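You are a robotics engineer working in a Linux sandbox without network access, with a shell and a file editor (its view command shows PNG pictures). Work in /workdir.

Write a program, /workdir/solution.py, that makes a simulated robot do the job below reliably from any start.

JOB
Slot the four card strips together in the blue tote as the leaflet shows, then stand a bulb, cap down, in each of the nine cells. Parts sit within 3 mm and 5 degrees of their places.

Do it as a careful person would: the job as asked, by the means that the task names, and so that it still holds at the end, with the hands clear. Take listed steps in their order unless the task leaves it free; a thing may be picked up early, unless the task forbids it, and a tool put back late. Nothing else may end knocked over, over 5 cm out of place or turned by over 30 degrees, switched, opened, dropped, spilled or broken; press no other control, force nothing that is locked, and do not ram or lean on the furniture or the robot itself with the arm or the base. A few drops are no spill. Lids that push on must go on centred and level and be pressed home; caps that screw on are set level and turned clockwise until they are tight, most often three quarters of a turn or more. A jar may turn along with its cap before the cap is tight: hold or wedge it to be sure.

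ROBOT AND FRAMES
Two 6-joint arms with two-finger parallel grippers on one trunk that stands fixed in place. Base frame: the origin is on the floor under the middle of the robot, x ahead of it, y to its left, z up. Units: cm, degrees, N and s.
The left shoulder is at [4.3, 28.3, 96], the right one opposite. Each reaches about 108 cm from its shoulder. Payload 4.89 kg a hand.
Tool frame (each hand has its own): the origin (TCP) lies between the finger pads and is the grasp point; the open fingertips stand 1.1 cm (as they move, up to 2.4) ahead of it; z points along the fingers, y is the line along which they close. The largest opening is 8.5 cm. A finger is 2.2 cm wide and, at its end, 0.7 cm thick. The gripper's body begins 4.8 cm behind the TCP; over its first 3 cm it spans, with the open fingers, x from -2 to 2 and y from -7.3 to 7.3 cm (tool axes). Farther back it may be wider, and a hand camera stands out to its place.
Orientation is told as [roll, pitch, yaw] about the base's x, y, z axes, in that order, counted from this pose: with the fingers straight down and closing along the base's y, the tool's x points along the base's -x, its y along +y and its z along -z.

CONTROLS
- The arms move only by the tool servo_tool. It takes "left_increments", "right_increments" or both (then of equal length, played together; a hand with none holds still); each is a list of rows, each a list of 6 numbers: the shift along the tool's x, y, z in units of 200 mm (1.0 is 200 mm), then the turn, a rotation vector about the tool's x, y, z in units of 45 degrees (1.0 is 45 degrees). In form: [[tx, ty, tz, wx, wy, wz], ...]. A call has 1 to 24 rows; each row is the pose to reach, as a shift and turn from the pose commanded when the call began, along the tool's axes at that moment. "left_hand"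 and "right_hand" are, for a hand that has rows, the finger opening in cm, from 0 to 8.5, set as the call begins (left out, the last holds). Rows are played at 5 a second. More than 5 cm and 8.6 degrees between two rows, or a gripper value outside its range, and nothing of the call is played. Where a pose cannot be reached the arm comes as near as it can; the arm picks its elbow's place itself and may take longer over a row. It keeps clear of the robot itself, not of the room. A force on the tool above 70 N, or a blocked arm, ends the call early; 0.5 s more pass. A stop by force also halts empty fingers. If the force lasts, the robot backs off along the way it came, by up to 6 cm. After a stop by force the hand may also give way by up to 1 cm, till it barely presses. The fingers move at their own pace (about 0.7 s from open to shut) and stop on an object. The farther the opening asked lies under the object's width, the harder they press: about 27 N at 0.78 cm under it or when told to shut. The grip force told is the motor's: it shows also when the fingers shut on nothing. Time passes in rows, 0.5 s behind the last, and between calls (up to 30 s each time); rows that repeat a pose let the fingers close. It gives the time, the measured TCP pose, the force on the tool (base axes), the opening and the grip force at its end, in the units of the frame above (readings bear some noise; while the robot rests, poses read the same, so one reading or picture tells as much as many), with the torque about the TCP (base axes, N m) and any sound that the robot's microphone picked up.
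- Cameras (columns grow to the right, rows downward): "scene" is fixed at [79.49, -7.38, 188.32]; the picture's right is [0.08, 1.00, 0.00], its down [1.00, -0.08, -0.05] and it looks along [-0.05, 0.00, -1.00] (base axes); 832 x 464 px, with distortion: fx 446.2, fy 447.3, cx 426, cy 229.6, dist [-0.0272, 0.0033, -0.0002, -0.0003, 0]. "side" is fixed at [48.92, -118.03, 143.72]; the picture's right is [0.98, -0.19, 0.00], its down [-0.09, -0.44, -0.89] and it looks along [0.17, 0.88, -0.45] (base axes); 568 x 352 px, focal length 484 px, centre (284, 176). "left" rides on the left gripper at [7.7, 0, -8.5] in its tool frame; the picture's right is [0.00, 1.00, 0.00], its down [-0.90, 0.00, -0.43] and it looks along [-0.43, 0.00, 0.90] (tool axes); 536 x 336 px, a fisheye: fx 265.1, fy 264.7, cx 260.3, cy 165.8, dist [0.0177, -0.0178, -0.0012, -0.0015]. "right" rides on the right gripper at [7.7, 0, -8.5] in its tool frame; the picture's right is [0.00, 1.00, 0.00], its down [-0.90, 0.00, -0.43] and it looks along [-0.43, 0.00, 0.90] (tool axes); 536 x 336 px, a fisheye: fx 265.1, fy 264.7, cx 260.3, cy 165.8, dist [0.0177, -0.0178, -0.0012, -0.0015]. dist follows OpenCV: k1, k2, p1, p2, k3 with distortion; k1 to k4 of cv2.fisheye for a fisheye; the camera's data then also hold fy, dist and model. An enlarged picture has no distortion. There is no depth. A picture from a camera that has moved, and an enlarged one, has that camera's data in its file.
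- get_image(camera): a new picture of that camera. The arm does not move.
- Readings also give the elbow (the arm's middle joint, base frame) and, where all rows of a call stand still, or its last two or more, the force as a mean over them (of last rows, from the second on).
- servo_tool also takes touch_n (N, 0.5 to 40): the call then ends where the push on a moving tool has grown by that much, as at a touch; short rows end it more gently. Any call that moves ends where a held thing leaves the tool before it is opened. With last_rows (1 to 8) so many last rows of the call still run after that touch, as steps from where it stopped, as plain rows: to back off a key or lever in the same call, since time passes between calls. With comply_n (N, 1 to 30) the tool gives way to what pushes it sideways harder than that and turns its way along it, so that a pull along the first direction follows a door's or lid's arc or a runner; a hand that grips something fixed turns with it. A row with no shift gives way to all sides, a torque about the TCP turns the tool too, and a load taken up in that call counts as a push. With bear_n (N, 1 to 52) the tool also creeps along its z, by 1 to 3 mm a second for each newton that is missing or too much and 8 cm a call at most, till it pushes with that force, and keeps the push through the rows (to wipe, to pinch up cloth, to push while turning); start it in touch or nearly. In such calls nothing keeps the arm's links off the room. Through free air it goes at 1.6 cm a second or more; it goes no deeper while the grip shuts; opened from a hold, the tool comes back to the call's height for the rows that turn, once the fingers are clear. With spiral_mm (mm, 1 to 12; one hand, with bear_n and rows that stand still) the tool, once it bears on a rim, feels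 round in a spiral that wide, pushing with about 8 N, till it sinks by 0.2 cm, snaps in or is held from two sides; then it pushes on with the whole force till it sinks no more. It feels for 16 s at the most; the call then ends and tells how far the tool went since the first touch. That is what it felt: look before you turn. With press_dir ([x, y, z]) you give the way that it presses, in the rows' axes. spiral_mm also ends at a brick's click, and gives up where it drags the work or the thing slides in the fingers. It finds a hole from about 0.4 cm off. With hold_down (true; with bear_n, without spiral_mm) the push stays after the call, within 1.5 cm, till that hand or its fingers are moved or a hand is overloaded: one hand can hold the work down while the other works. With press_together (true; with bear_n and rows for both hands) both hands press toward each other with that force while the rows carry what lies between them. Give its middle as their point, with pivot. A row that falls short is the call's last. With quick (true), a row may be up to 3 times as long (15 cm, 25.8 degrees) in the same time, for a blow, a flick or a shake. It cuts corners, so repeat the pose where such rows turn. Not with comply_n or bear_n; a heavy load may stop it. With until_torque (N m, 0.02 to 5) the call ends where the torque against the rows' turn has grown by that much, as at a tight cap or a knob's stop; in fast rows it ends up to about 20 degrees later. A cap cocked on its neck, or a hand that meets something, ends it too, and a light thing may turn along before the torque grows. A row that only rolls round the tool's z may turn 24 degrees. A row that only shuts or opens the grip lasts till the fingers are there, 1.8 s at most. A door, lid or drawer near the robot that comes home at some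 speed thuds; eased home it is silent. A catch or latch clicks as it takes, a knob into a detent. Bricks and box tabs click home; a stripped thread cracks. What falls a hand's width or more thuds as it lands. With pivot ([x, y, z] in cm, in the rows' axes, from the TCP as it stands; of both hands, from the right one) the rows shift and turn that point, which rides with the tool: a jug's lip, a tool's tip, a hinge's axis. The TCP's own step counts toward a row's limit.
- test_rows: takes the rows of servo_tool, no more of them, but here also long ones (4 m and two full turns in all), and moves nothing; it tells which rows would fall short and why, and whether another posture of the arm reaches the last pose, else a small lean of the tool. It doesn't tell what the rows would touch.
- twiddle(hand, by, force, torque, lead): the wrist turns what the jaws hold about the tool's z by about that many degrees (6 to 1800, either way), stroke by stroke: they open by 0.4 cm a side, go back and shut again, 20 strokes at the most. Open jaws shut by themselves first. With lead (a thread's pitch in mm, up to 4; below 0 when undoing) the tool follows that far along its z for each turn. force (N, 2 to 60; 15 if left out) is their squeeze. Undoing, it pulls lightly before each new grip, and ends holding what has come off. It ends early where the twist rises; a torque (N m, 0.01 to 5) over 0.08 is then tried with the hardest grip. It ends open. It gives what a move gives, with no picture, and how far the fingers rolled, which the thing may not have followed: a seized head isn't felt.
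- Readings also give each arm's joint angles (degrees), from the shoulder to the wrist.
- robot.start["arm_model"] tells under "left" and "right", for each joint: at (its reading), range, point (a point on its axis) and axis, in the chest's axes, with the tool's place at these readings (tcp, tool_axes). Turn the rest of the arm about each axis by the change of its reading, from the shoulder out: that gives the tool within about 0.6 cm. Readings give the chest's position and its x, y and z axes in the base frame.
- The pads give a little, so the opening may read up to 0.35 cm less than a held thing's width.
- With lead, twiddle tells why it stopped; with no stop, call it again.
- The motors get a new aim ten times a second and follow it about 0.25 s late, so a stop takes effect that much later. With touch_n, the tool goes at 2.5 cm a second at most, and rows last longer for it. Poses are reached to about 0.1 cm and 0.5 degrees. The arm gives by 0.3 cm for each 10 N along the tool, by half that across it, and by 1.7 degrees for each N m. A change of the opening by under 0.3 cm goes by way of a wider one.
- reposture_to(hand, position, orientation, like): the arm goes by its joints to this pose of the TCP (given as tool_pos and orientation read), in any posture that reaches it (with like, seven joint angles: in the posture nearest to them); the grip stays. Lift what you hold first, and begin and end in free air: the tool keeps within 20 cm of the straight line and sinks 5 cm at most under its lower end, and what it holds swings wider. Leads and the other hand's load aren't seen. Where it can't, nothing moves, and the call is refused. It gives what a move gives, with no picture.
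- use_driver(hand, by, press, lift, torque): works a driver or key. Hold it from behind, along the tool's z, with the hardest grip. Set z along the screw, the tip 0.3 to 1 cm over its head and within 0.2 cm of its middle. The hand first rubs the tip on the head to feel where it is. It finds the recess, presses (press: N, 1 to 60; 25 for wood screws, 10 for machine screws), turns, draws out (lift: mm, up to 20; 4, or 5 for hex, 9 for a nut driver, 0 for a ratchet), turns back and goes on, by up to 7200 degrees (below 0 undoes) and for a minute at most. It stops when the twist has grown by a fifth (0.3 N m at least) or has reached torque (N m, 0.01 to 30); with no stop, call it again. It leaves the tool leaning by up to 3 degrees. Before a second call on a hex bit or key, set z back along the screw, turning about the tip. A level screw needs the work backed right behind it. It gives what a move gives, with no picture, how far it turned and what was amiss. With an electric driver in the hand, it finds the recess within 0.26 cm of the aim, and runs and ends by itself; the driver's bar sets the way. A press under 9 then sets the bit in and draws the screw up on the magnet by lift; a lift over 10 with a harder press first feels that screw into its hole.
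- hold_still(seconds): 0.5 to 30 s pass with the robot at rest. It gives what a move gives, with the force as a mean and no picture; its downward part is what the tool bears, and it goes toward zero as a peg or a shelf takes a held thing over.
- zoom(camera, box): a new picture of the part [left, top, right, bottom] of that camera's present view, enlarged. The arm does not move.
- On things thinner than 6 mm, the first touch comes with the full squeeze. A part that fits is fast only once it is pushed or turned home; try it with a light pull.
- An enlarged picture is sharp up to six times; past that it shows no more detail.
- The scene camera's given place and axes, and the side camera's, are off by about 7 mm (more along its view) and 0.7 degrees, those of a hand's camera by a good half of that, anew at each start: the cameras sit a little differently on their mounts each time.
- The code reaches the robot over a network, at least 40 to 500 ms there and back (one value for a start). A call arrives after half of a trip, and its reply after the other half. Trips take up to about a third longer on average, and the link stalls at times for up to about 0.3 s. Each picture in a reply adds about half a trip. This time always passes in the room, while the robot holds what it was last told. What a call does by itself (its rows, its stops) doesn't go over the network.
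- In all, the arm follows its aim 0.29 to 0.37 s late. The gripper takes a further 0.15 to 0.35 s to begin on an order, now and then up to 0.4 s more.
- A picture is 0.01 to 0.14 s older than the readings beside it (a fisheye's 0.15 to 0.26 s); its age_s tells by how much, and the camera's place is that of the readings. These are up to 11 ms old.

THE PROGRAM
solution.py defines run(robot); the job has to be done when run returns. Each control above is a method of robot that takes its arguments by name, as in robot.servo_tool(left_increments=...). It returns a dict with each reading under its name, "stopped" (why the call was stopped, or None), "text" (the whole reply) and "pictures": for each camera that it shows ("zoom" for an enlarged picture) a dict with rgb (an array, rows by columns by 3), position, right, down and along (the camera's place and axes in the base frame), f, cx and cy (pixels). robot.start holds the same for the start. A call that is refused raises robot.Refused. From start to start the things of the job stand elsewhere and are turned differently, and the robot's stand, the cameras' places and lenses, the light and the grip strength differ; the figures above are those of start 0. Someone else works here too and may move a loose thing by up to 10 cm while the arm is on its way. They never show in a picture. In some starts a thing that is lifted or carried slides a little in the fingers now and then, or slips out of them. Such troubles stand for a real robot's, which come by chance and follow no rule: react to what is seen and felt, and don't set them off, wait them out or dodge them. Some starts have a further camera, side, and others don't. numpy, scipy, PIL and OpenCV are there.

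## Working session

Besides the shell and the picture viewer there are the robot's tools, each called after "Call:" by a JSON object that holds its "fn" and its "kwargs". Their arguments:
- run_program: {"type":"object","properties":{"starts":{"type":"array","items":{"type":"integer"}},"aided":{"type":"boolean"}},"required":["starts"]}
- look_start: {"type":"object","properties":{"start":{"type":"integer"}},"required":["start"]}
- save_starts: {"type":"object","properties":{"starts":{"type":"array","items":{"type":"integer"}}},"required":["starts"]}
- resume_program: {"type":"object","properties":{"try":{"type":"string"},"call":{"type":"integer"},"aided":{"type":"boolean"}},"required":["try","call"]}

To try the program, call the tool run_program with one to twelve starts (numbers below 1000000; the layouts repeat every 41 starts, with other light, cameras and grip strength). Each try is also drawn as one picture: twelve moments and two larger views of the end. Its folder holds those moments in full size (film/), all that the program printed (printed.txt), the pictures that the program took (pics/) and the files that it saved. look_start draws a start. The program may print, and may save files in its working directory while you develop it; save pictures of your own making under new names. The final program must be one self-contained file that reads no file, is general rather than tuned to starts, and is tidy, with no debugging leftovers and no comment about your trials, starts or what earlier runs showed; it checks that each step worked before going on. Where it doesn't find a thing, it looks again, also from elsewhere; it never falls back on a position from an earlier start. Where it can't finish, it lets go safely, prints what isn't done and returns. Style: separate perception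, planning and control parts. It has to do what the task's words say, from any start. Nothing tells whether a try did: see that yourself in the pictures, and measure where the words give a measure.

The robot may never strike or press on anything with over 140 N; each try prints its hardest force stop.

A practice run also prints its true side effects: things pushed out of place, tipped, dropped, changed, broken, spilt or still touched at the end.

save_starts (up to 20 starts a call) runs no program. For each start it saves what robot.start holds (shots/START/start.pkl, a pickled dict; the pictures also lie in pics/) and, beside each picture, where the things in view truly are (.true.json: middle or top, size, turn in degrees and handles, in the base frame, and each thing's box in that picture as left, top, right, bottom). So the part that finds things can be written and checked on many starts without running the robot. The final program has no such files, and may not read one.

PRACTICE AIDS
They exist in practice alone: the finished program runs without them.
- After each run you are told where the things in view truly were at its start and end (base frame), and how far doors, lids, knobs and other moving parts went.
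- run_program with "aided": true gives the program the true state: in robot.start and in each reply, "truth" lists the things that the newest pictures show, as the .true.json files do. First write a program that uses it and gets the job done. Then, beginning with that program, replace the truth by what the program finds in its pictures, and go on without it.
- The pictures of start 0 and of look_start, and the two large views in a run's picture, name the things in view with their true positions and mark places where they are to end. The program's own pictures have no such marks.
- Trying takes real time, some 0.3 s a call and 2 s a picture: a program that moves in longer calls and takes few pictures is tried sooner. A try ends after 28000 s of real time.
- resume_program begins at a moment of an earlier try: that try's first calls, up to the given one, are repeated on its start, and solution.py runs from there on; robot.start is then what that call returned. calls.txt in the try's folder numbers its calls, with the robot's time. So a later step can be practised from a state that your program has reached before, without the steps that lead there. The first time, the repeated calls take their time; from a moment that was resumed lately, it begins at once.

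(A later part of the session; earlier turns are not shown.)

```bash
cd /workdir; cat src/h_survey.py src/i_handling.py src/j_job.py
```

```text
# ======================================================================================
# Control: looking for the things
# ======================================================================================

class Scout:
    """Takes the pictures that keep the world up to date."""

    def __init__(self, rig):
        self.rig, self.world = rig, rig.world
        self.calibrated = False

    def views_of(self, target, distance, count, steep=50):
        """Pictures of a place from the free hand nearest to it, or else from above."""
        views = []
        for arm in sorted(self.rig.arms.values(), key=lambda arm: np.linalg.norm(target - shoulder(arm.hand))):
            if arm.load is None and len(views) < count:
                views += self.rig.look_around(arm, target, distance, count - len(views), steep)
        return views or [self.rig.look('scene')]

    def sweep(self):
        """Pictures of the whole table from the hands."""
        return [view for y in (40, 12, -12, -40) for view in self.views_of(np.array([80, y, TABLE]), 45, 1, 65)]

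    def survey(self):
        """Find everything anew."""
        world, rig = self.world, self.rig
        world.surveyed = False
        for arm in rig.arms.values():
            rig.park(arm)
        scene = rig.look('scene')
        world.leaflet = world.leaflet or find_standing(Leaflet(None), [scene], range(-60, 61, 10))
        tote_views = self.locate_tote(scene)
        loaded = any(arm.load for arm in rig.arms.values())
        for arm in rig.arms.values():
            arm.heard_fall = loaded
        if not loaded:
            self.locate_stands(scene)
            self.locate_strips(scene, tote_views)
            self.locate_bulbs(scene, tote_views)
        world.surveyed = True

    def locate_tote(self, scene):
        """Find the tote exactly. Returns the close pictures of it."""
        world = self.world
        contents = world.contents() + self.rig.loads()
        for attempt in range(3):
            if attempt or world.tote is None:
                found = find_tote(self.sweep() if attempt == 2 else [self.rig.look('scene') if attempt else scene])
                if found is None:
                    continue
                world.move_tote(found)
                contents = world.contents() + self.rig.loads()
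            middle = place(world.tote.pose) + 3 * Z
            if not self.calibrated:
                views = [view for arm in self.rig.arms.values() for view in self.rig.look_around(arm, middle, 30, 3)]
                self.calibrated = calibrate(world.tote, views, scene, self.rig.mounts)
                if self.calibrated:
                    return views
            else:
                views = self.views_of(middle, 30, 2, 55)
                if fit(world.tote, views, flat(2, 4), (1.5, 0.8, 0.4, 0.2, 0.12), contents) > 0.55:
                    return views
        raise Setback('the tote was not found')

    def locate_stands(self, scene):
        world = self.world
        if world.leaflet:
            fit(world.leaflet, [scene], flat(2, 3), (3, 2, 1))
        world.carrier = find_standing(Carrier(None), [scene], range(-45, 45, 10))
        if world.carrier:
            fit(world.carrier, [scene], flat(1, 5), (1.5, 1, 0.5, 0.3))
        world.table, world.spots = find_table(scene)

    def locate_strips(self, scene, tote_views):
        """Find each strip: home, in the holder, or astray."""
        world = self.world
        world.strips = [strip for strip in world.strips if not strip.stray]
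        for key in Tote.GROOVES:
            if key not in world.grooves and is_home(Strip(key[0], world.tote.groove(key)), tote_views, world.solids()):
                world.grooves.add(key)
        if not world.open_grooves():
            return
        holder_views = self.search_holder(scene)
        for colour in list(world.missing_strips().elements()):
            self.search_stray(colour, scene, holder_views)

    def search_holder(self, scene):
        """Find the holder and the strips that stand in it. Returns the close pictures of it."""
        world = self.world
        rough = find_holder([scene]) or world.holder or find_holder(self.sweep())
        if rough is None:
            return []
        views = self.views_of(place(rough.pose) + 4 * Z, 30, 4, 45)
        if world.holder is None or not still_there(world.holder, views, world.contents()):
            world.holder, world.strips = align_holder(find_holder(views) or rough, views), []
        world.strips += find_racked_strips(views + [scene], world)
        return views

    def search_stray(self, colour, scene, holder_views):
        """Look for a strip at the holder, wherever its colour shows, and at the tote."""
        world = self.world
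        places = [(place(world.holder.pose), holder_views)] if world.holder else []
        places += [(middle, []) for middle in stray_patches(colour, scene, world) + [place(world.tote.pose)]]
        best, most = [], 0.55
        for middle, views in places:
            if most < 0.78:
                views = views or self.views_of(middle + 2 * Z, 32, 3, 40)
                strip, sureness = find_stray_strip(colour, middle, views + [scene], world)
                if sureness > most:
                    best, most = [strip], sureness
        world.strips += best

    def locate_bulbs(self, scene, tote_views):
        world = self.world
        views = [scene]
        middle = place((world.carrier or world.tote).pose) + 3 * Z
        views += self.views_of(middle, 48, 2, 55)
        if world.carrier:
            fit(world.carrier, views, flat(1, 3), (0.5, 0.3, 0.2))
        world.sort_bulbs(find_bulbs(views + tote_views[-2:], world))
        if len(world.bulbs) + len(world.cells) < len(Tote.CELLS):
            views += self.sweep()
            world.sort_bulbs(find_bulbs(views + tote_views[-2:], world))

    def look_closer(self, bulb):
        """Find the bulbs around one of them anew, from near by."""
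        middle = place(bulb.pose)
        views = self.views_of(middle, 24, 4 if self.world.tote.covers(middle) else 2, 45)
        found = find_bulbs(views, self.world, middle[:2] - 9, middle[:2] + 9)
        near = [one for one in found if gap(one.pose, bulb.pose) < 3]
        if not near:
            raise Setback('a bulb is not where it seemed to be')
        bulb.pose, bulb.sure = near[0].pose, True


# ======================================================================================
# Control: taking and putting
# ======================================================================================

class Handler:
    """Takes things and puts them, and checks each step."""

    def __init__(self, rig):
        self.rig, self.world = rig, rig.world

    def take(self, take):
        rig, world, arm, thing = self.rig, self.world, self.rig.arms[take.hand], take.thing
        arm.grip(take.pinch.opening)
        rig.travel(arm, backed(thing.pose @ take.grasp, BACK_OFF))
        if rig.heard_fall() or not still_there(thing, [rig.look(arm.hand)], world.solids(thing)):
            world.remove(thing)
            raise Setback('the thing to be taken is no longer in its place')
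        rig.make_way(arm, (thing.pose @ take.grasp)[None])
        world.remove(thing)
        self.close_in(arm, take)
        if isinstance(thing, Bulb):
            arm.load.sure = thing.lean() < 5
        arm.move(raised(arm.hand, arm.aim, place(arm.aim)[2] + freeing_lift(thing, world.solids())), step=1.0)

    @staticmethod
    def close_in(arm, take):
        """Come up to a thing along the fingers, and seize it."""
        tool = take.thing.pose @ take.grasp
        arm.move(backed(tool, 5))
        if arm.move(tool, step=0.5, rest=1, touch=4 if take.pinch.slack else 10):
            if gap(arm.pose, tool) > take.pinch.slack:
                raise Setback('the fingers met something on their way')
            arm.move(backed(arm.aim, 0.25), rest=1)
        arm.seize(take.thing, take.pinch)

    def nudge(self, nudge):
        """Shift a strip with the shut fingertips."""
        arm = self.rig.arms[nudge.hand]
        arm.grip(0.0)
        self.rig.travel(arm, lifted(nudge.tool, BACK_OFF))
        self.rig.make_way(arm, np.stack([nudge.tool, shift(nudge.way) @ nudge.tool]))
        arm.move(lifted(nudge.tool, 3))
        touched = arm.move(lifted(nudge.tool, -1.5 * nudge.bears), step=0.3, touch=3)
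        if touched != nudge.bears or gap(arm.pose, nudge.tool) > 1.5:
            raise Setback('the fingertips did not come down as planned')
        stroke = between(arm.aim, shift(nudge.way) @ arm.aim, 22)
        if nudge.bears:
            arm.play(stroke, bear_n=3, press_dir=(-arm.aim[2, :3]).tolist())
        else:
            arm.play(stroke, touch_n=5)
        arm.move(lifted(arm.aim, BACK_OFF))

    def see_load(self, arm, views):
        """See how the load sits in the fingers."""
        thing, support = refit_held(arm.carried(), arm.pose, views, self.world.solids())
        if support < 0.4:
            raise Setback('the held thing was not seen clearly')
        arm.load = thing.at(inverse(arm.pose) @ thing.pose) if isinstance(thing, Strip) else held(thing, arm.pose)

    def hand_over(self, giver):
        """Pass a strip to the other hand, which takes it by its top edge."""
        rig, taker = self.rig, giver.partner
        for _ in range(3):
            plan = plan_hand_over(giver.hand, giver.load, giver.pinch.span, rig.aims(), self.world)
            if plan is None:
                self.set_down(giver)
                raise Setback('the strip can be neither put in nor passed on')
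            offer, grasp = plan
            rig.travel(giver, offer)
            expected = giver.carried().pose @ grasp
            self.see_load(giver, rig.watch(giver, place(giver.carried().pose), offer[None]))
            if is_near(giver.carried().pose @ grasp, expected, 1.0, 8):
                taker.grip(FACES.opening)
                rig.travel(taker, backed(giver.carried().pose @ grasp, BACK_OFF))
                self.close_in(taker, Take(taker.hand, giver.carried(), grasp, FACES))
                giver.release(min(giver.pinch.span + 2, WIDE_OPEN))
                giver.draw_back(BACK_OFF)
                return
        raise Setback('the held thing does not stay still in the fingers')

    def set_down(self, arm):
        """Lower the load onto a clear place of the table and let go."""
        for pose in plan_set_down(arm.hand, arm.load, arm.aim, self.world)[:1]:
            self.rig.travel(arm, lifted(pose, 5))
            arm.move(lifted(pose, -1), step=0.5, touch=3)
            arm.release(arm.pinch.opening)
            arm.draw_back(BACK_OFF, step=1.0)

    def check_load(self, arm, put, anew):
        """See how the load sits in the fingers and where its tray stands. Returns the put, brought up to date."""
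        tools = put.poses @ inverse(arm.load.pose)
        middle = apply(arm.pose @ arm.load.pose, arm.load.balls()[:, :3]).mean(0)
        coming = np.concatenate([tools, backed(tools[-1:], BACK_OFF)])
        views = self.rig.watch(arm, middle - Z, coming, anew)
        if isinstance(arm.load, Bulb) and (anew or not arm.load.sure):
            across = np.cross(arm.carried().pose[:3, 2], middle - place(views[-1].pose))
            views += filter(None, [self.rig.look_along(across, arm, middle - Z, coming)])
        self.see_load(arm, views)
        if put.tray is None:
            return put
        before = put.tray.pose
        if fit(put.tray, views, flat(0.3, 0.7), (0.8, 0.4, 0.2, 0.12), self.world.contents() + self.rig.loads()) < 0.45:
            put.tray.pose = before
            raise Setback('a tray is no longer in its place')
        return put._replace(poses=put.tray.pose @ inverse(before) @ put.poses)

    def hover(self, arm, plan, anew):
        """Bring the load over its place until a check finds it there. Returns the put."""
        for attempt in range(4):
            put = plan()
            if put is None:
                raise Setback('there is no way to put the held thing')
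            self.rig.travel(arm, put.poses[0] @ inverse(arm.load.pose))
            put = self.check_load(arm, put, anew and not attempt)
            if is_near(arm.carried().pose, put.poses[0], 0.6, 4):
                return put
        raise Setback('the held thing does not stay still in the fingers')

    def put_strip(self, arm):
        world = self.world
        for attempt in range(4):
            put = self.hover(arm, lambda: (plan_strip_put(arm.hand, arm.load, arm.aim, world) or [None])[0], attempt > 0)
            if self.insert_strip(arm, put.poses @ inverse(arm.load.pose)):
                break
        else:
            raise Setback('the strip does not go into its grooves')
        strip = arm.load.at(put.poses[-1])
        arm.release(STRIP_RELEASE)
        arm.draw_back(BACK_OFF)
        if not is_home(strip, self.rig.watch(arm, place(strip.pose) + 2 * Z, arm.aim[None]), world.solids()):
            raise Setback('the strip is not home')
        world.grooves.add(put.key)

    @staticmethod
    def insert_strip(arm, tools):
        """Lead the strip into its grooves. Where it catches, lift it out again and return False."""
        arm.move(tools[0])
        if not arm.move(tools[1], step=0.4, touch=5):
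            arm.move(*tools[2:4], step=0.2)
            arm.move(tools[4], lifted(tools[5], -0.3), step=0.4, touch=12)
            if place(arm.pose - tools[5])[2] < 0.4:
                return True
        arm.move(lifted(arm.aim, place(tools[0] - arm.aim)[2]), step=1.0)
        return False

    def put_bulb(self, arm):
        world = self.world

        def plan():
            puts = (plan_bulb_put(kind, arm.hand, arm.load, arm.aim, world) for kind in BULB_LEANS)
            return next(filter(None, puts), None)

        for attempt in range(4):
            put = self.hover(arm, plan, attempt > 0)
            if self.seat_bulb(arm, *put.poses @ inverse(arm.load.pose), attempt):
                break
        else:
            raise Setback('the bulb does not go into its place')
        bulb = arm.load.at(put.poses[-1])
        arm.release(BULB_RELEASE if put.tray is world.tote else GLOBE.opening)
        arm.draw_back(2, step=0.6)
        arm.draw_back(BACK_OFF - 2)
        if not still_there(bulb, [self.rig.look(arm.hand)], world.solids()):
            raise Setback('the bulb did not stay where it was put')
        world.add_bulb(bulb)

    @staticmethod
    def seat_bulb(arm, top, home, attempt):
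        """Lower the bulb until it bears on the floor. Where its cap meets a socket's rim, try just beside;
        if that fails too, lift it out again and return False."""
        arm.move(top)
        if not arm.move(lifted(home, 3.0), step=0.5, touch=5):
            for offset in np.vstack([np.zeros(3), 0.13 * apply(turn(Z, 45 * attempt), circle(4))]):
                aim = shift(offset) @ home
                if offset.any():
                    arm.move(lifted(aim, 2.9), step=0.5)
                touched = arm.move(lifted(aim, -0.6), step=0.25, touch=3)
                height = place(arm.pose - home)[2]
                if touched and height < 0.35:
                    return True
                if not 1.6 < height < 2.8:
                    break
        arm.move(lifted(arm.aim, place(top - arm.aim)[2]), step=1.0)
        return False


# ======================================================================================
# The job
# ======================================================================================

class Job:
    MOST_STEPS, MOST_SETBACKS, MOST_NUDGES, MOST_PUT_TRIES = 100, 16, 10, 3

    def __init__(self, robot):
        self.world = World()
        self.rig = Rig(robot, self.world)
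        self.scout, self.handler = Scout(self.rig), Handler(self.rig)
        self.inspected = self.searched_again = False
        self.nudges, self.put_tries = [], 0

    def step(self):
        """Do the next thing that the state of the world calls for."""
        world, rig = self.world, self.rig
        loaded = [arm for arm in rig.arms.values() if arm.load]
        self.inspected, self.put_tries = False, self.put_tries if loaded else 0
        if not world.surveyed or not world.left_to_do():
            self.scout.survey()
            self.inspected = True
        elif loaded:
            self.put(loaded[0])
        elif rig.heard_fall():
            world.surveyed = False
        elif world.open_grooves():
            self.take_strip(world.open_grooves()[0][0])
        else:
            self.take_bulb()

    def put(self, arm):
        """Put a load where it belongs. One that keeps giving trouble is set down, to be taken afresh."""
        self.put_tries += 1
        if self.put_tries > self.MOST_PUT_TRIES:
            self.put_tries, self.world.surveyed = 0, False
            self.handler.set_down(arm)
        elif isinstance(arm.load, Bulb):
            self.handler.put_bulb(arm)
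        elif plan_strip_put(arm.hand, arm.load, arm.aim, self.world):
            self.handler.put_strip(arm)
        else:
            self.handler.hand_over(arm)

    def take_strip(self, colour):
        """A stray strip comes first, as it may lie on the others or in their way."""
        world, aims = self.world, self.rig.aims()
        self.searched_again = bool(world.missing_strips()) and not self.searched_again
        if self.searched_again:
            raise Setback('a strip is missing')
        strips = [strip for strip in world.strips if strip.colour == colour]
        strays = [strip for strip in strips if strip.stray]
        take = plan_strip_take(strays or strips, aims, world)
        for strip in strays or strips:
            take = take or plan_strip_rescue(strip, aims, world)
        if take:
            self.handler.take(take)
            return
        nudge = plan_nudge(strays[0], world, self.nudges) if strays and len(self.nudges) < self.MOST_NUDGES else None
        if nudge is None:
            raise Setback(f'no {colour} strip can be taken')
        self.nudges.append((place(strays[0].pose), nudge.way))
        self.handler.nudge(nudge)
        world.surveyed = False

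    def take_bulb(self):
        take = plan_next_bulb(self.rig.aims(), self.world)
        if take is None:
            raise Setback('no bulb can be taken')
        if take.thing.sure:
            self.handler.take(take)
        else:
            self.scout.look_closer(take.thing)

    def withdraw(self):
        """Lift both hands clear of whatever they are at."""
        self.world.surveyed = False
        for arm in self.rig.arms.values():
            if place(arm.aim)[2] < TABLE + 14:
                if arm.load is None:
                    arm.draw_back(4, step=1.0)
                arm.move(raised(arm.hand, arm.aim, TABLE + (19 if arm.load else 15)), step=1.5)

    def work(self):
        setbacks, troubled = 0, False
        for _ in range(self.MOST_STEPS):
            try:
                if troubled:
                    troubled = False
                    self.withdraw()
                self.step()
            except Setback as setback:
                print(f'Setback: {setback}.')
                setbacks, troubled = setbacks + 1, True
            if setbacks > self.MOST_SETBACKS or (self.inspected and not self.world.left_to_do()):
                return

    def finish(self):
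        """Let go of whatever is still held, and take both hands off the table."""
        for arm in self.rig.arms.values():
            try:
                if arm.load:
                    self.handler.set_down(arm)
                self.rig.park(arm)
            except Setback as setback:
                print(f'Setback: {setback}.')


def run(robot):
    job = Job(robot)
    job.work()
    job.finish()
    left = job.world.left_to_do()
    print(f'Not done: {left}.' if left else 'Done: four strips and nine bulbs are in the tote.')
```

```bash
cd /workdir; cat dev/lib.py dev/ed.py dev/trace.py dev/dropb.py; cat dev/lg.sh dev/final.py
```

```text
"""Load the source parts into one namespace, plus helpers for looking at data."""
import glob,pickle,json,sys,time
for _f in sorted(glob.glob('/workdir/src/*.py')): exec(compile(open(_f).read(),_f,'exec'))
sys.path.insert(0,'/workdir/dev'); sys.path.insert(0,'/workdir')
from mont import mont
np.set_printoptions(precision=2,suppress=True,linewidth=170)
def start(s): return pickle.load(open(f'/workdir/shots/{s}/start.pkl','rb'))
def truth(s):
    out=[]
    for f in glob.glob(f'/workdir/shots/{s}/pics/*.true.json'):
        for t in json.load(open(f))['things']:
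            if not any(o['name']==t['name'] and o['centre']==t['centre'] for o in out): out.append(t)
    return out
def draw(view,things,k=2,blockers=None,crop=True,coarse=False,pad=25):
    im=cv2.resize((view.rgb[...,::-1]*255).clip(0,255).astype(np.uint8),None,fx=k,fy=k,interpolation=cv2.INTER_CUBIC); U=[]
    for t in things:
        if not hasattr(t,'outline'): continue
        p,n,c=visible_outline(t,view,blockers or Solids(),coarse)
        for u in (view.project(p)+.5)*k-.5: cv2.circle(im,tuple((u*8).round().astype(int)),8,(0,0,255),-1,cv2.LINE_AA,3); U.append(u)
    if crop and U:
        a=np.maximum(np.min(U,0)-pad*k,0).astype(int); b=(np.max(U,0)+pad*k).astype(int); im=im[a[1]:b[1],a[0]:b[0]].copy()
    return im
def draw_balls(im,view,balls,k=1,col=(0,0,255)):
    for b in balls:
        u=(view.project(b[:3])+.5)*k-.5; r=b[3]/view.pixel(b[:3])*k
        if np.abs(u).max()<5000 and r<2000: cv2.circle(im,tuple(u.round().astype(int)),int(r),col,1,cv2.LINE_AA)
    return im
def bgr(view,k=1): return cv2.resize((view.rgb[...,::-1]*255).clip(0,255).astype(np.uint8),None,fx=k,fy=k,interpolation=cv2.INTER_CUBIC)
import os
def named(T,n): return [t for t in T if n in t['name']]
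def calls(run): return pickle.load(open(f'/workdir/runs/{run}/calls.pkl','rb'))
def arms_of(reply):
    class R: start=reply
    return {h:Arm(R,h) for h in HANDS}
def views_of(run):
    """All pictures of a recorded run: (tag, camera, view, truth, call index), and the mounts."""
    log=calls(run); mounts={c:np.zeros(6) for c in log[0][2]['pictures']}; out=[]; last=log[0][2]
    for i,(n,k,r,tag) in enumerate(log):
        if 'left_tool_pos' in r: last=r
        if n in ('get_image','zoom'):
            c=k['camera']; v=View(r['pictures'][c if n=='get_image' else 'zoom'],mounts[c]); A=arms_of(last)
            v.blockers=A['left'].solids()+A['right'].solids(); v.tag,v.cam,v.truth,v.i,v.arms,v.zoomed=tag,c,r.get('truth'),i,A,n=='zoom'; out.append(v)
    return out,mounts
RUNS=[f'008_start{s}' for s in (0,2,3,7,10,11,12,14)]
def calibrated(run):
    V,M=views_of(run); sc=[v for v in V if v.tag=='scene']; tv=[v for v in V if v.tag=='tote']
    tote=find_tote(sc)
    fit(tote,tv,flat(3,3),(2.5,1.5,1,.5),mounts=[M['left'],M['right']],mount_spread=[.3]*6)
    sup=fit(tote,tv,flat(1,1),(.4,.25,.15,.1),mounts=[M['left'],M['right']],mount_spread=[.4]*6)
    sup2=fit(tote,[v for v in V if v.tag in('scene','scene_bulbs')],np.zeros(6),(3,2,1,.5,.3,.2),mounts=[M['scene']],mount_spread=[.7,.7,1.2,.7,.7,.7])
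    return V,M,tote,sup,sup2
def show(ims,cols=2,w=700):
    ims=[np.rot90(i).copy() if i.shape[0]>1.6*i.shape[1] else i for i in ims]; mont(ims,'/workdir/view/m.png',cols,w)
def unplain(p):
    if p is None: return None
    return Strip(p[1],p[2].copy(),*p[3:]) if p[0]=='Strip' else globals()[p[0]](p[2].copy())
def cases(run,kind):
    log=calls(run); C,_=pickle.load(open(f'/workdir/runs/{run}/cases.pkl','rb')); out=[]
    for k,i,t,tool,vs,b in C:
        if k!=kind: continue
        V=[]; T=[]
        for j,cam,m,bx,bl in vs:
            r=log[j][2]; v=View(r['pictures'].get('zoom') or r['pictures'][cam],m); v.blockers=Solids(bx,bl); v.i,v.cam=j,cam; V.append(v); T+=r.get('truth') or []
        out.append((i,unplain(t),tool,V,Solids(*b),T))
    return out
def states(run): return pickle.load(open(f'/workdir/runs/{run}/cases.pkl','rb'))[1]
def world_of(st):
    w=World()
    for k,p in st['things'].items(): setattr(w,k,unplain(p))
    w.strips=[unplain(p) for p in st['strips']]; w.bulbs=[unplain(p) for p in st['bulbs']]; w.grooves,w.cells,w.spots,w.surveyed=set(st['grooves']),set(st['cells']),st['spots'],st['surveyed']; return w
def views_in(run,a,b):
    """Views of calls a..b with the mounts of the next snapshot."""
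    log=calls(run); S=states(run); st=next((s for s in S if s['i']>=b),S[-1]); out=[]; last=log[0][2]
    for i,(n,k,r,tag) in enumerate(log[:b+1]):
        if 'left_tool_pos' in r: last=r
        if n in ('get_image','zoom') and i>=a:
            c=k['camera']; v=View(r['pictures'][c if n=='get_image' else 'zoom'],st['mounts'].get(c,np.zeros(6))); A=arms_of(last)
            v.blockers=A['left'].solids()+A['right'].solids(); v.cam,v.truth,v.i=c,r.get('truth'),i; out.append(v)
    return out,world_of(st)
def table_from(spots):
    g=table_grid(2.0,TABLE); return g[np.linalg.norm(g[:,None,:2]-spots[:,:2],axis=2).min(1,initial=99)<10.1]
_world_of=world_of
def world_of(st):
    w=_world_of(st); w.table=table_from(w.spots); return w
def sub(path, old, new):
    path='/workdir/src/'+[f for f in __import__('os').listdir('/workdir/src') if f.startswith(path)][0]
    s=open(path).read(); assert s.count(old)==1,(path,old,s.count(old)); open(path,'w').write(s.replace(old,new))
def cut(path, first, last, new):
    """Replace from the start of `first` up to (not including) `last`."""
    path='/workdir/src/'+[f for f in __import__('os').listdir('/workdir/src') if f.startswith(path)][0]
    s=open(path).read(); assert s.count(first)==1,(path,first,s.count(first)); a=s.index(first); b=s.index(last,a+1) if last else len(s); open(path,'w').write(s[:a]+new+s[b:])


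# ---- development tracing ----
import functools as _ft, sys as _sys
_LOG = []; _REC = [None]
def _now(): return _REC[0].now() if _REC[0] else (0, 0)
def _say(*a):
    _LOG.append('%3d %6.1f ' % _now() + ' '.join(str(x) for x in a))
def _true_of(thing):
    T = (_REC[0].truth if _REC[0] else None) or []
    if isinstance(thing, Strip): name, c = thing.colour + ' partition', place(thing.pose)
    elif isinstance(thing, Bulb): name, c = 'pearl', place(thing.pose) - 1.97 * thing.pose[:3, 2]
    else: name, c = {'Tote': 'tote', 'Carrier': 'carrier', 'Holder': 'holder', 'Leaflet': 'xx'}[type(thing).__name__], place(thing.pose) + Z * {'Tote': 2.8, 'Carrier': 1.4}.get(type(thing).__name__, 1.3)
    T = [t for t in T if name in t['name']]
    if not T: return ''
    t = min(T, key=lambda t: np.linalg.norm(np.array(t['centre']) - c))
    return f"err {c - t['centre']} true yaw {t['yaw']} tilt {t.get('tilt')}"
def _show(thing):
    if thing is None: return 'None'
    return f"{getattr(thing, 'colour', type(thing).__name__)} {place(thing.pose)} yaw {heading(thing.pose):.1f} tilt {angle(thing.pose[:3, 2], Z):.1f} {_true_of(thing)}"
def _wrap(owner, name, before=None, after=None):
    f = owner[name] if isinstance(owner, dict) else getattr(owner, name)
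    @_ft.wraps(f)
    def g(*a, **k):
        if before: before(*a, **k)
        t = _time.process_time()
        try: r = f(*a, **k)
        except Setback as e:
            if not getattr(e, 'said', 0): _say('SETBACK in', name, e); e.said = 1
            raise
        if after: after(r, *a, **k)
        if _time.process_time() - t > 4 and isinstance(owner, dict): _say('   slow', name, round(_time.process_time() - t, 1))
        return r
    if isinstance(owner, dict): owner[name] = g
    else: setattr(owner, name, g)
def _world(r, self):
    w = self.world
    _say('SURVEY grooves', sorted(w.grooves), 'cells', len(w.cells), 'bulbs', len(w.bulbs), 'strips', len(w.strips))
    for t in [w.tote, w.carrier, w.holder] + w.strips + w.bulbs: _say('    ', _show(t), '' if getattr(t, 'sure', True) else 'unsure')
_G = globals()
_wrap(Scout, 'survey', after=_world)
_wrap(Scout, 'look_closer', after=lambda r, s, b: _say('closer', _show(b)))
_wrap(Handler, 'take', before=lambda s, t: _say('TAKE', t.hand, _show(t.thing), place(t.grasp), 'tool tilt %.0f lean %.0f open %.1f' % (angle(-(t.thing.pose @ t.grasp)[:3, 2], Z), angle(-t.grasp[:3, 2], Z), t.pinch.opening)))
_wrap(Handler, 'put_strip', after=lambda r, s, a: _say('PUT strip', sorted(s.world.grooves)))
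_wrap(Handler, 'put_bulb', after=lambda r, s, a: _say('PUT bulb', len(s.world.cells)))
_wrap(Handler, 'check_load', after=lambda r, s, a, p, n: _say('  check', type(p.tray).__name__, p.key, 'off', untwist(inverse(r.poses[0]) @ a.carried().pose), 'tray moved', place(r.poses[-1] - p.poses[-1])))
_wrap(_G, 'refit_held', after=lambda r, t, *a: _say('  held %.2f' % r[1], untwist(inverse(t.pose) @ r[0].pose), _show(r[0])))
_wrap(_G, 'still_there', after=lambda r, t, *a: _say('  there', r, _show(t)))
_wrap(Arm, 'follow', after=lambda r, s, path, step=4, rest=0, touch=None: _say('   follow', s.hand, 'touched' if r else 'free', 'left', place(path[-1] - s.pose), 'F', s.force) if touch else None)
_wrap(Job, 'step')
for _n in ('find_bulbs', 'plan_next_bulb', 'plan_strip_take', 'find_racked_strips', 'plan_strip_rescue', 'plan_route', 'plan_nudge'): _wrap(_G, _n)
_wrap(_G, 'find_stray_strip', after=lambda r, c, m, v, w: _say('  stray', c, m, [x.i for x in v], _show(r[0]) if r[1] > .55 else 'None', '%.2f' % r[1]))
_wrap(_G, 'plan_hand_over', after=lambda r, g, load, *a: _say('  hand over', g, r and (place(r[0]), 'tilts %.0f %.0f' % (angle(r[0][:3, 2], -Z), angle((r[0] @ load.pose @ r[1])[:3, 2], -Z)), place(r[1]))))
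_wrap(Handler, 'nudge', before=lambda s, d: _say('NUDGE', d.hand, place(d.tool), d.way, d.bears, 'tilt %.0f' % angle(d.tool[:3, 2], -Z)))
_wrap(Handler, 'hand_over', after=lambda r, s, g: _say('HANDED'))
_wrap(Handler, 'set_down', before=lambda s, a: _say('SET DOWN'))
_wrap(Arm, 'seize', after=lambda r, s, t, p: _say('  seized', s.width))
_fit = fit
def fit(thing, views, *a, **k):
    p = thing.pose; r = _fit(thing, views, *a, **k); who = _sys._getframe(1).f_code.co_name
    if who not in ("refit_held_bulb", "refit_held_strip", 'find_bulbs', 'refit_held', 'find_tote', 'calibrate', '<genexpr>', 'locate_stands', '<lambda>', '<listcomp>', 'settle_strip', 'find_holder'): _say('   fit', who, type(thing).__name__, '%.2f' % r, untwist(inverse(p) @ thing.pose))
    return r
_run = run
def run(robot):
    rec = _REC[0] = robot if isinstance(robot, Rec) else Rec(robot)
    try: _run(rec)
    except _Stop as e: _say('STOP', e); print('STOP', e)
    except Exception: _LOG.append(_tb.format_exc()); print(_tb.format_exc()[-600:])
    if rec is not robot:
        rec.save(); open('log.txt', 'w').write('\n'.join(_LOG) + '\n')
    print('calls %d t %.0f' % rec.now())
_CASES = []; _STATES = []
def _plain(t): return None if t is None else (type(t).__name__, getattr(t, 'colour', None), t.pose.copy(), getattr(t, 'stray', False))
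def _views(vs): return [(v.i, v.cam, v.mount.copy(), v.blockers.boxes, v.blockers.balls) for v in vs]
def _tagview(r, s, picture, camera): r.i, r.cam = _now()[0], camera
_wrap(Rig, 'view', after=_tagview)
_wrap(_G, 'refit_held', before=lambda t, tool, vs, b: _CASES.append(('held', _now()[0], _plain(t), tool, _views(vs), (b.boxes, b.balls))))
_wrap(_G, 'still_there', before=lambda t, vs, b: _CASES.append(('there', _now()[0], _plain(t), None, _views(vs), (b.boxes, b.balls))))
def _snap(job):
    w = job.world
    return dict(i=_now()[0], things={k: _plain(getattr(w, k)) for k in ('tote', 'carrier', 'holder', 'leaflet')}, strips=[_plain(t) for t in w.strips], bulbs=[_plain(t) for t in w.bulbs],
                grooves=set(w.grooves), cells=set(w.cells), spots=w.spots, surveyed=w.surveyed, mounts={k: m.copy() for k, m in job.rig.mounts.items()},
                arms={h: (a.aim, a.opening, _plain(a.load)) for h, a in job.rig.arms.items()})
class _Stop(Exception): pass
def _before_step(job):
    _STATES.append(_snap(job)); S = [l[11:] for l in _LOG if 'SETBACK' in l]
    if len(S) > 2 and len(set(S[-3:])) == 1 and not any('PUT' in l for l in _LOG[[k for k, l in enumerate(_LOG) if 'SETBACK' in l][-3]:]): raise _Stop('same setback three times')
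_wrap(Job, 'step', before=_before_step)
_save = Rec.save
def _save_all(s): _save(s); _pk.dump((_CASES, _STATES), open('cases.pkl', 'wb'))
Rec.save = _save_all
_wrap(_G, 'is_home', before=lambda t, vs, b: _CASES.append(('home', _now()[0], _plain(t), None, _views(vs), (b.boxes, b.balls))))
_T0 = _time.time()
def _cap(job):
    if _time.time() - _T0 > 2700 and type(_REC[0].r).__name__ != 'Tape': raise _Stop('real time cap')
_wrap(Job, 'step', before=_cap)


# ---- development: drop bulbs on purpose ----
_follow = Arm.follow; _DROPS = {'left': 3, 'rng': None, 'at': None}
def _dropping(s, path, step=4.0, rest=0, touch=None):
    d = _DROPS
    if d['rng'] is None: d['rng'] = np.random.default_rng(int(abs(s.robot.start['left_contact_force'][0] * 977 + s.robot.start['right_tool_pos'][0] * 1e4)))
    n = len(_WORLD[0].cells)
    if isinstance(s.load, Bulb) and d['left'] and step == 3.0 and gap(s.aim, path[-1]) > 10 and n >= 7 - 2 * d['left'] and d['at'] != n:
        d['left'] -= 1; d['at'] = n; k = int(d['rng'].uniform(0.05, 1) * (len(path) - 2)) + 1
        _follow(s, path[:k], step); _say('DROP at', k, 'of', len(path), place(s.carried().pose)); s.grip(5.6)
    return _follow(s, path, step, rest, touch)
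Arm.follow = _dropping
_WORLD = [None]
def _note(job): _WORLD[0] = job.world
_wrap(Job, 'step', before=_note)
#!/bin/bash
# short view of a run's log: lg.sh RUN [first line] [last line]
grep -E "TAKE|SETBACK|DROP|NUDGE|HANDED|PUT|STOP|SET DOWN|stray|seized|SURVEY|Error|hand over" /workdir/runs/$1/log.txt | sed -E 's/true yaw [-0-9.]+ //; s/ +/ /g; s/\[[0-9, ]+\] //' | cut -c1-${W:-165} | sed -n "${2:-1},${3:-200}p"
"""End state against the tote, from the last truth of an aided try."""
from lib import *
def final(run):
    log=calls(run); T={}
    last=[r['truth'] for n,k,r,_ in log if r.get('truth') and len(named(r['truth'],'pearl'))>=9 and named(r['truth'],'tote')][-1]
    t=named(last,'tote')[0]; tote=Tote(standing(*t['centre'][:2],t['yaw'])); out=[]
    for b in named(last,'pearl'):
        d=min((np.array(b['centre'])-place(tote.seat(c))+1.97*Z for c in Tote.CELLS),key=np.linalg.norm); out.append(f"{np.linalg.norm(d):.2f}/{b['tilt']}")
    print(run,' '.join(out))
for r in sys.argv[1:]: final(r)
```

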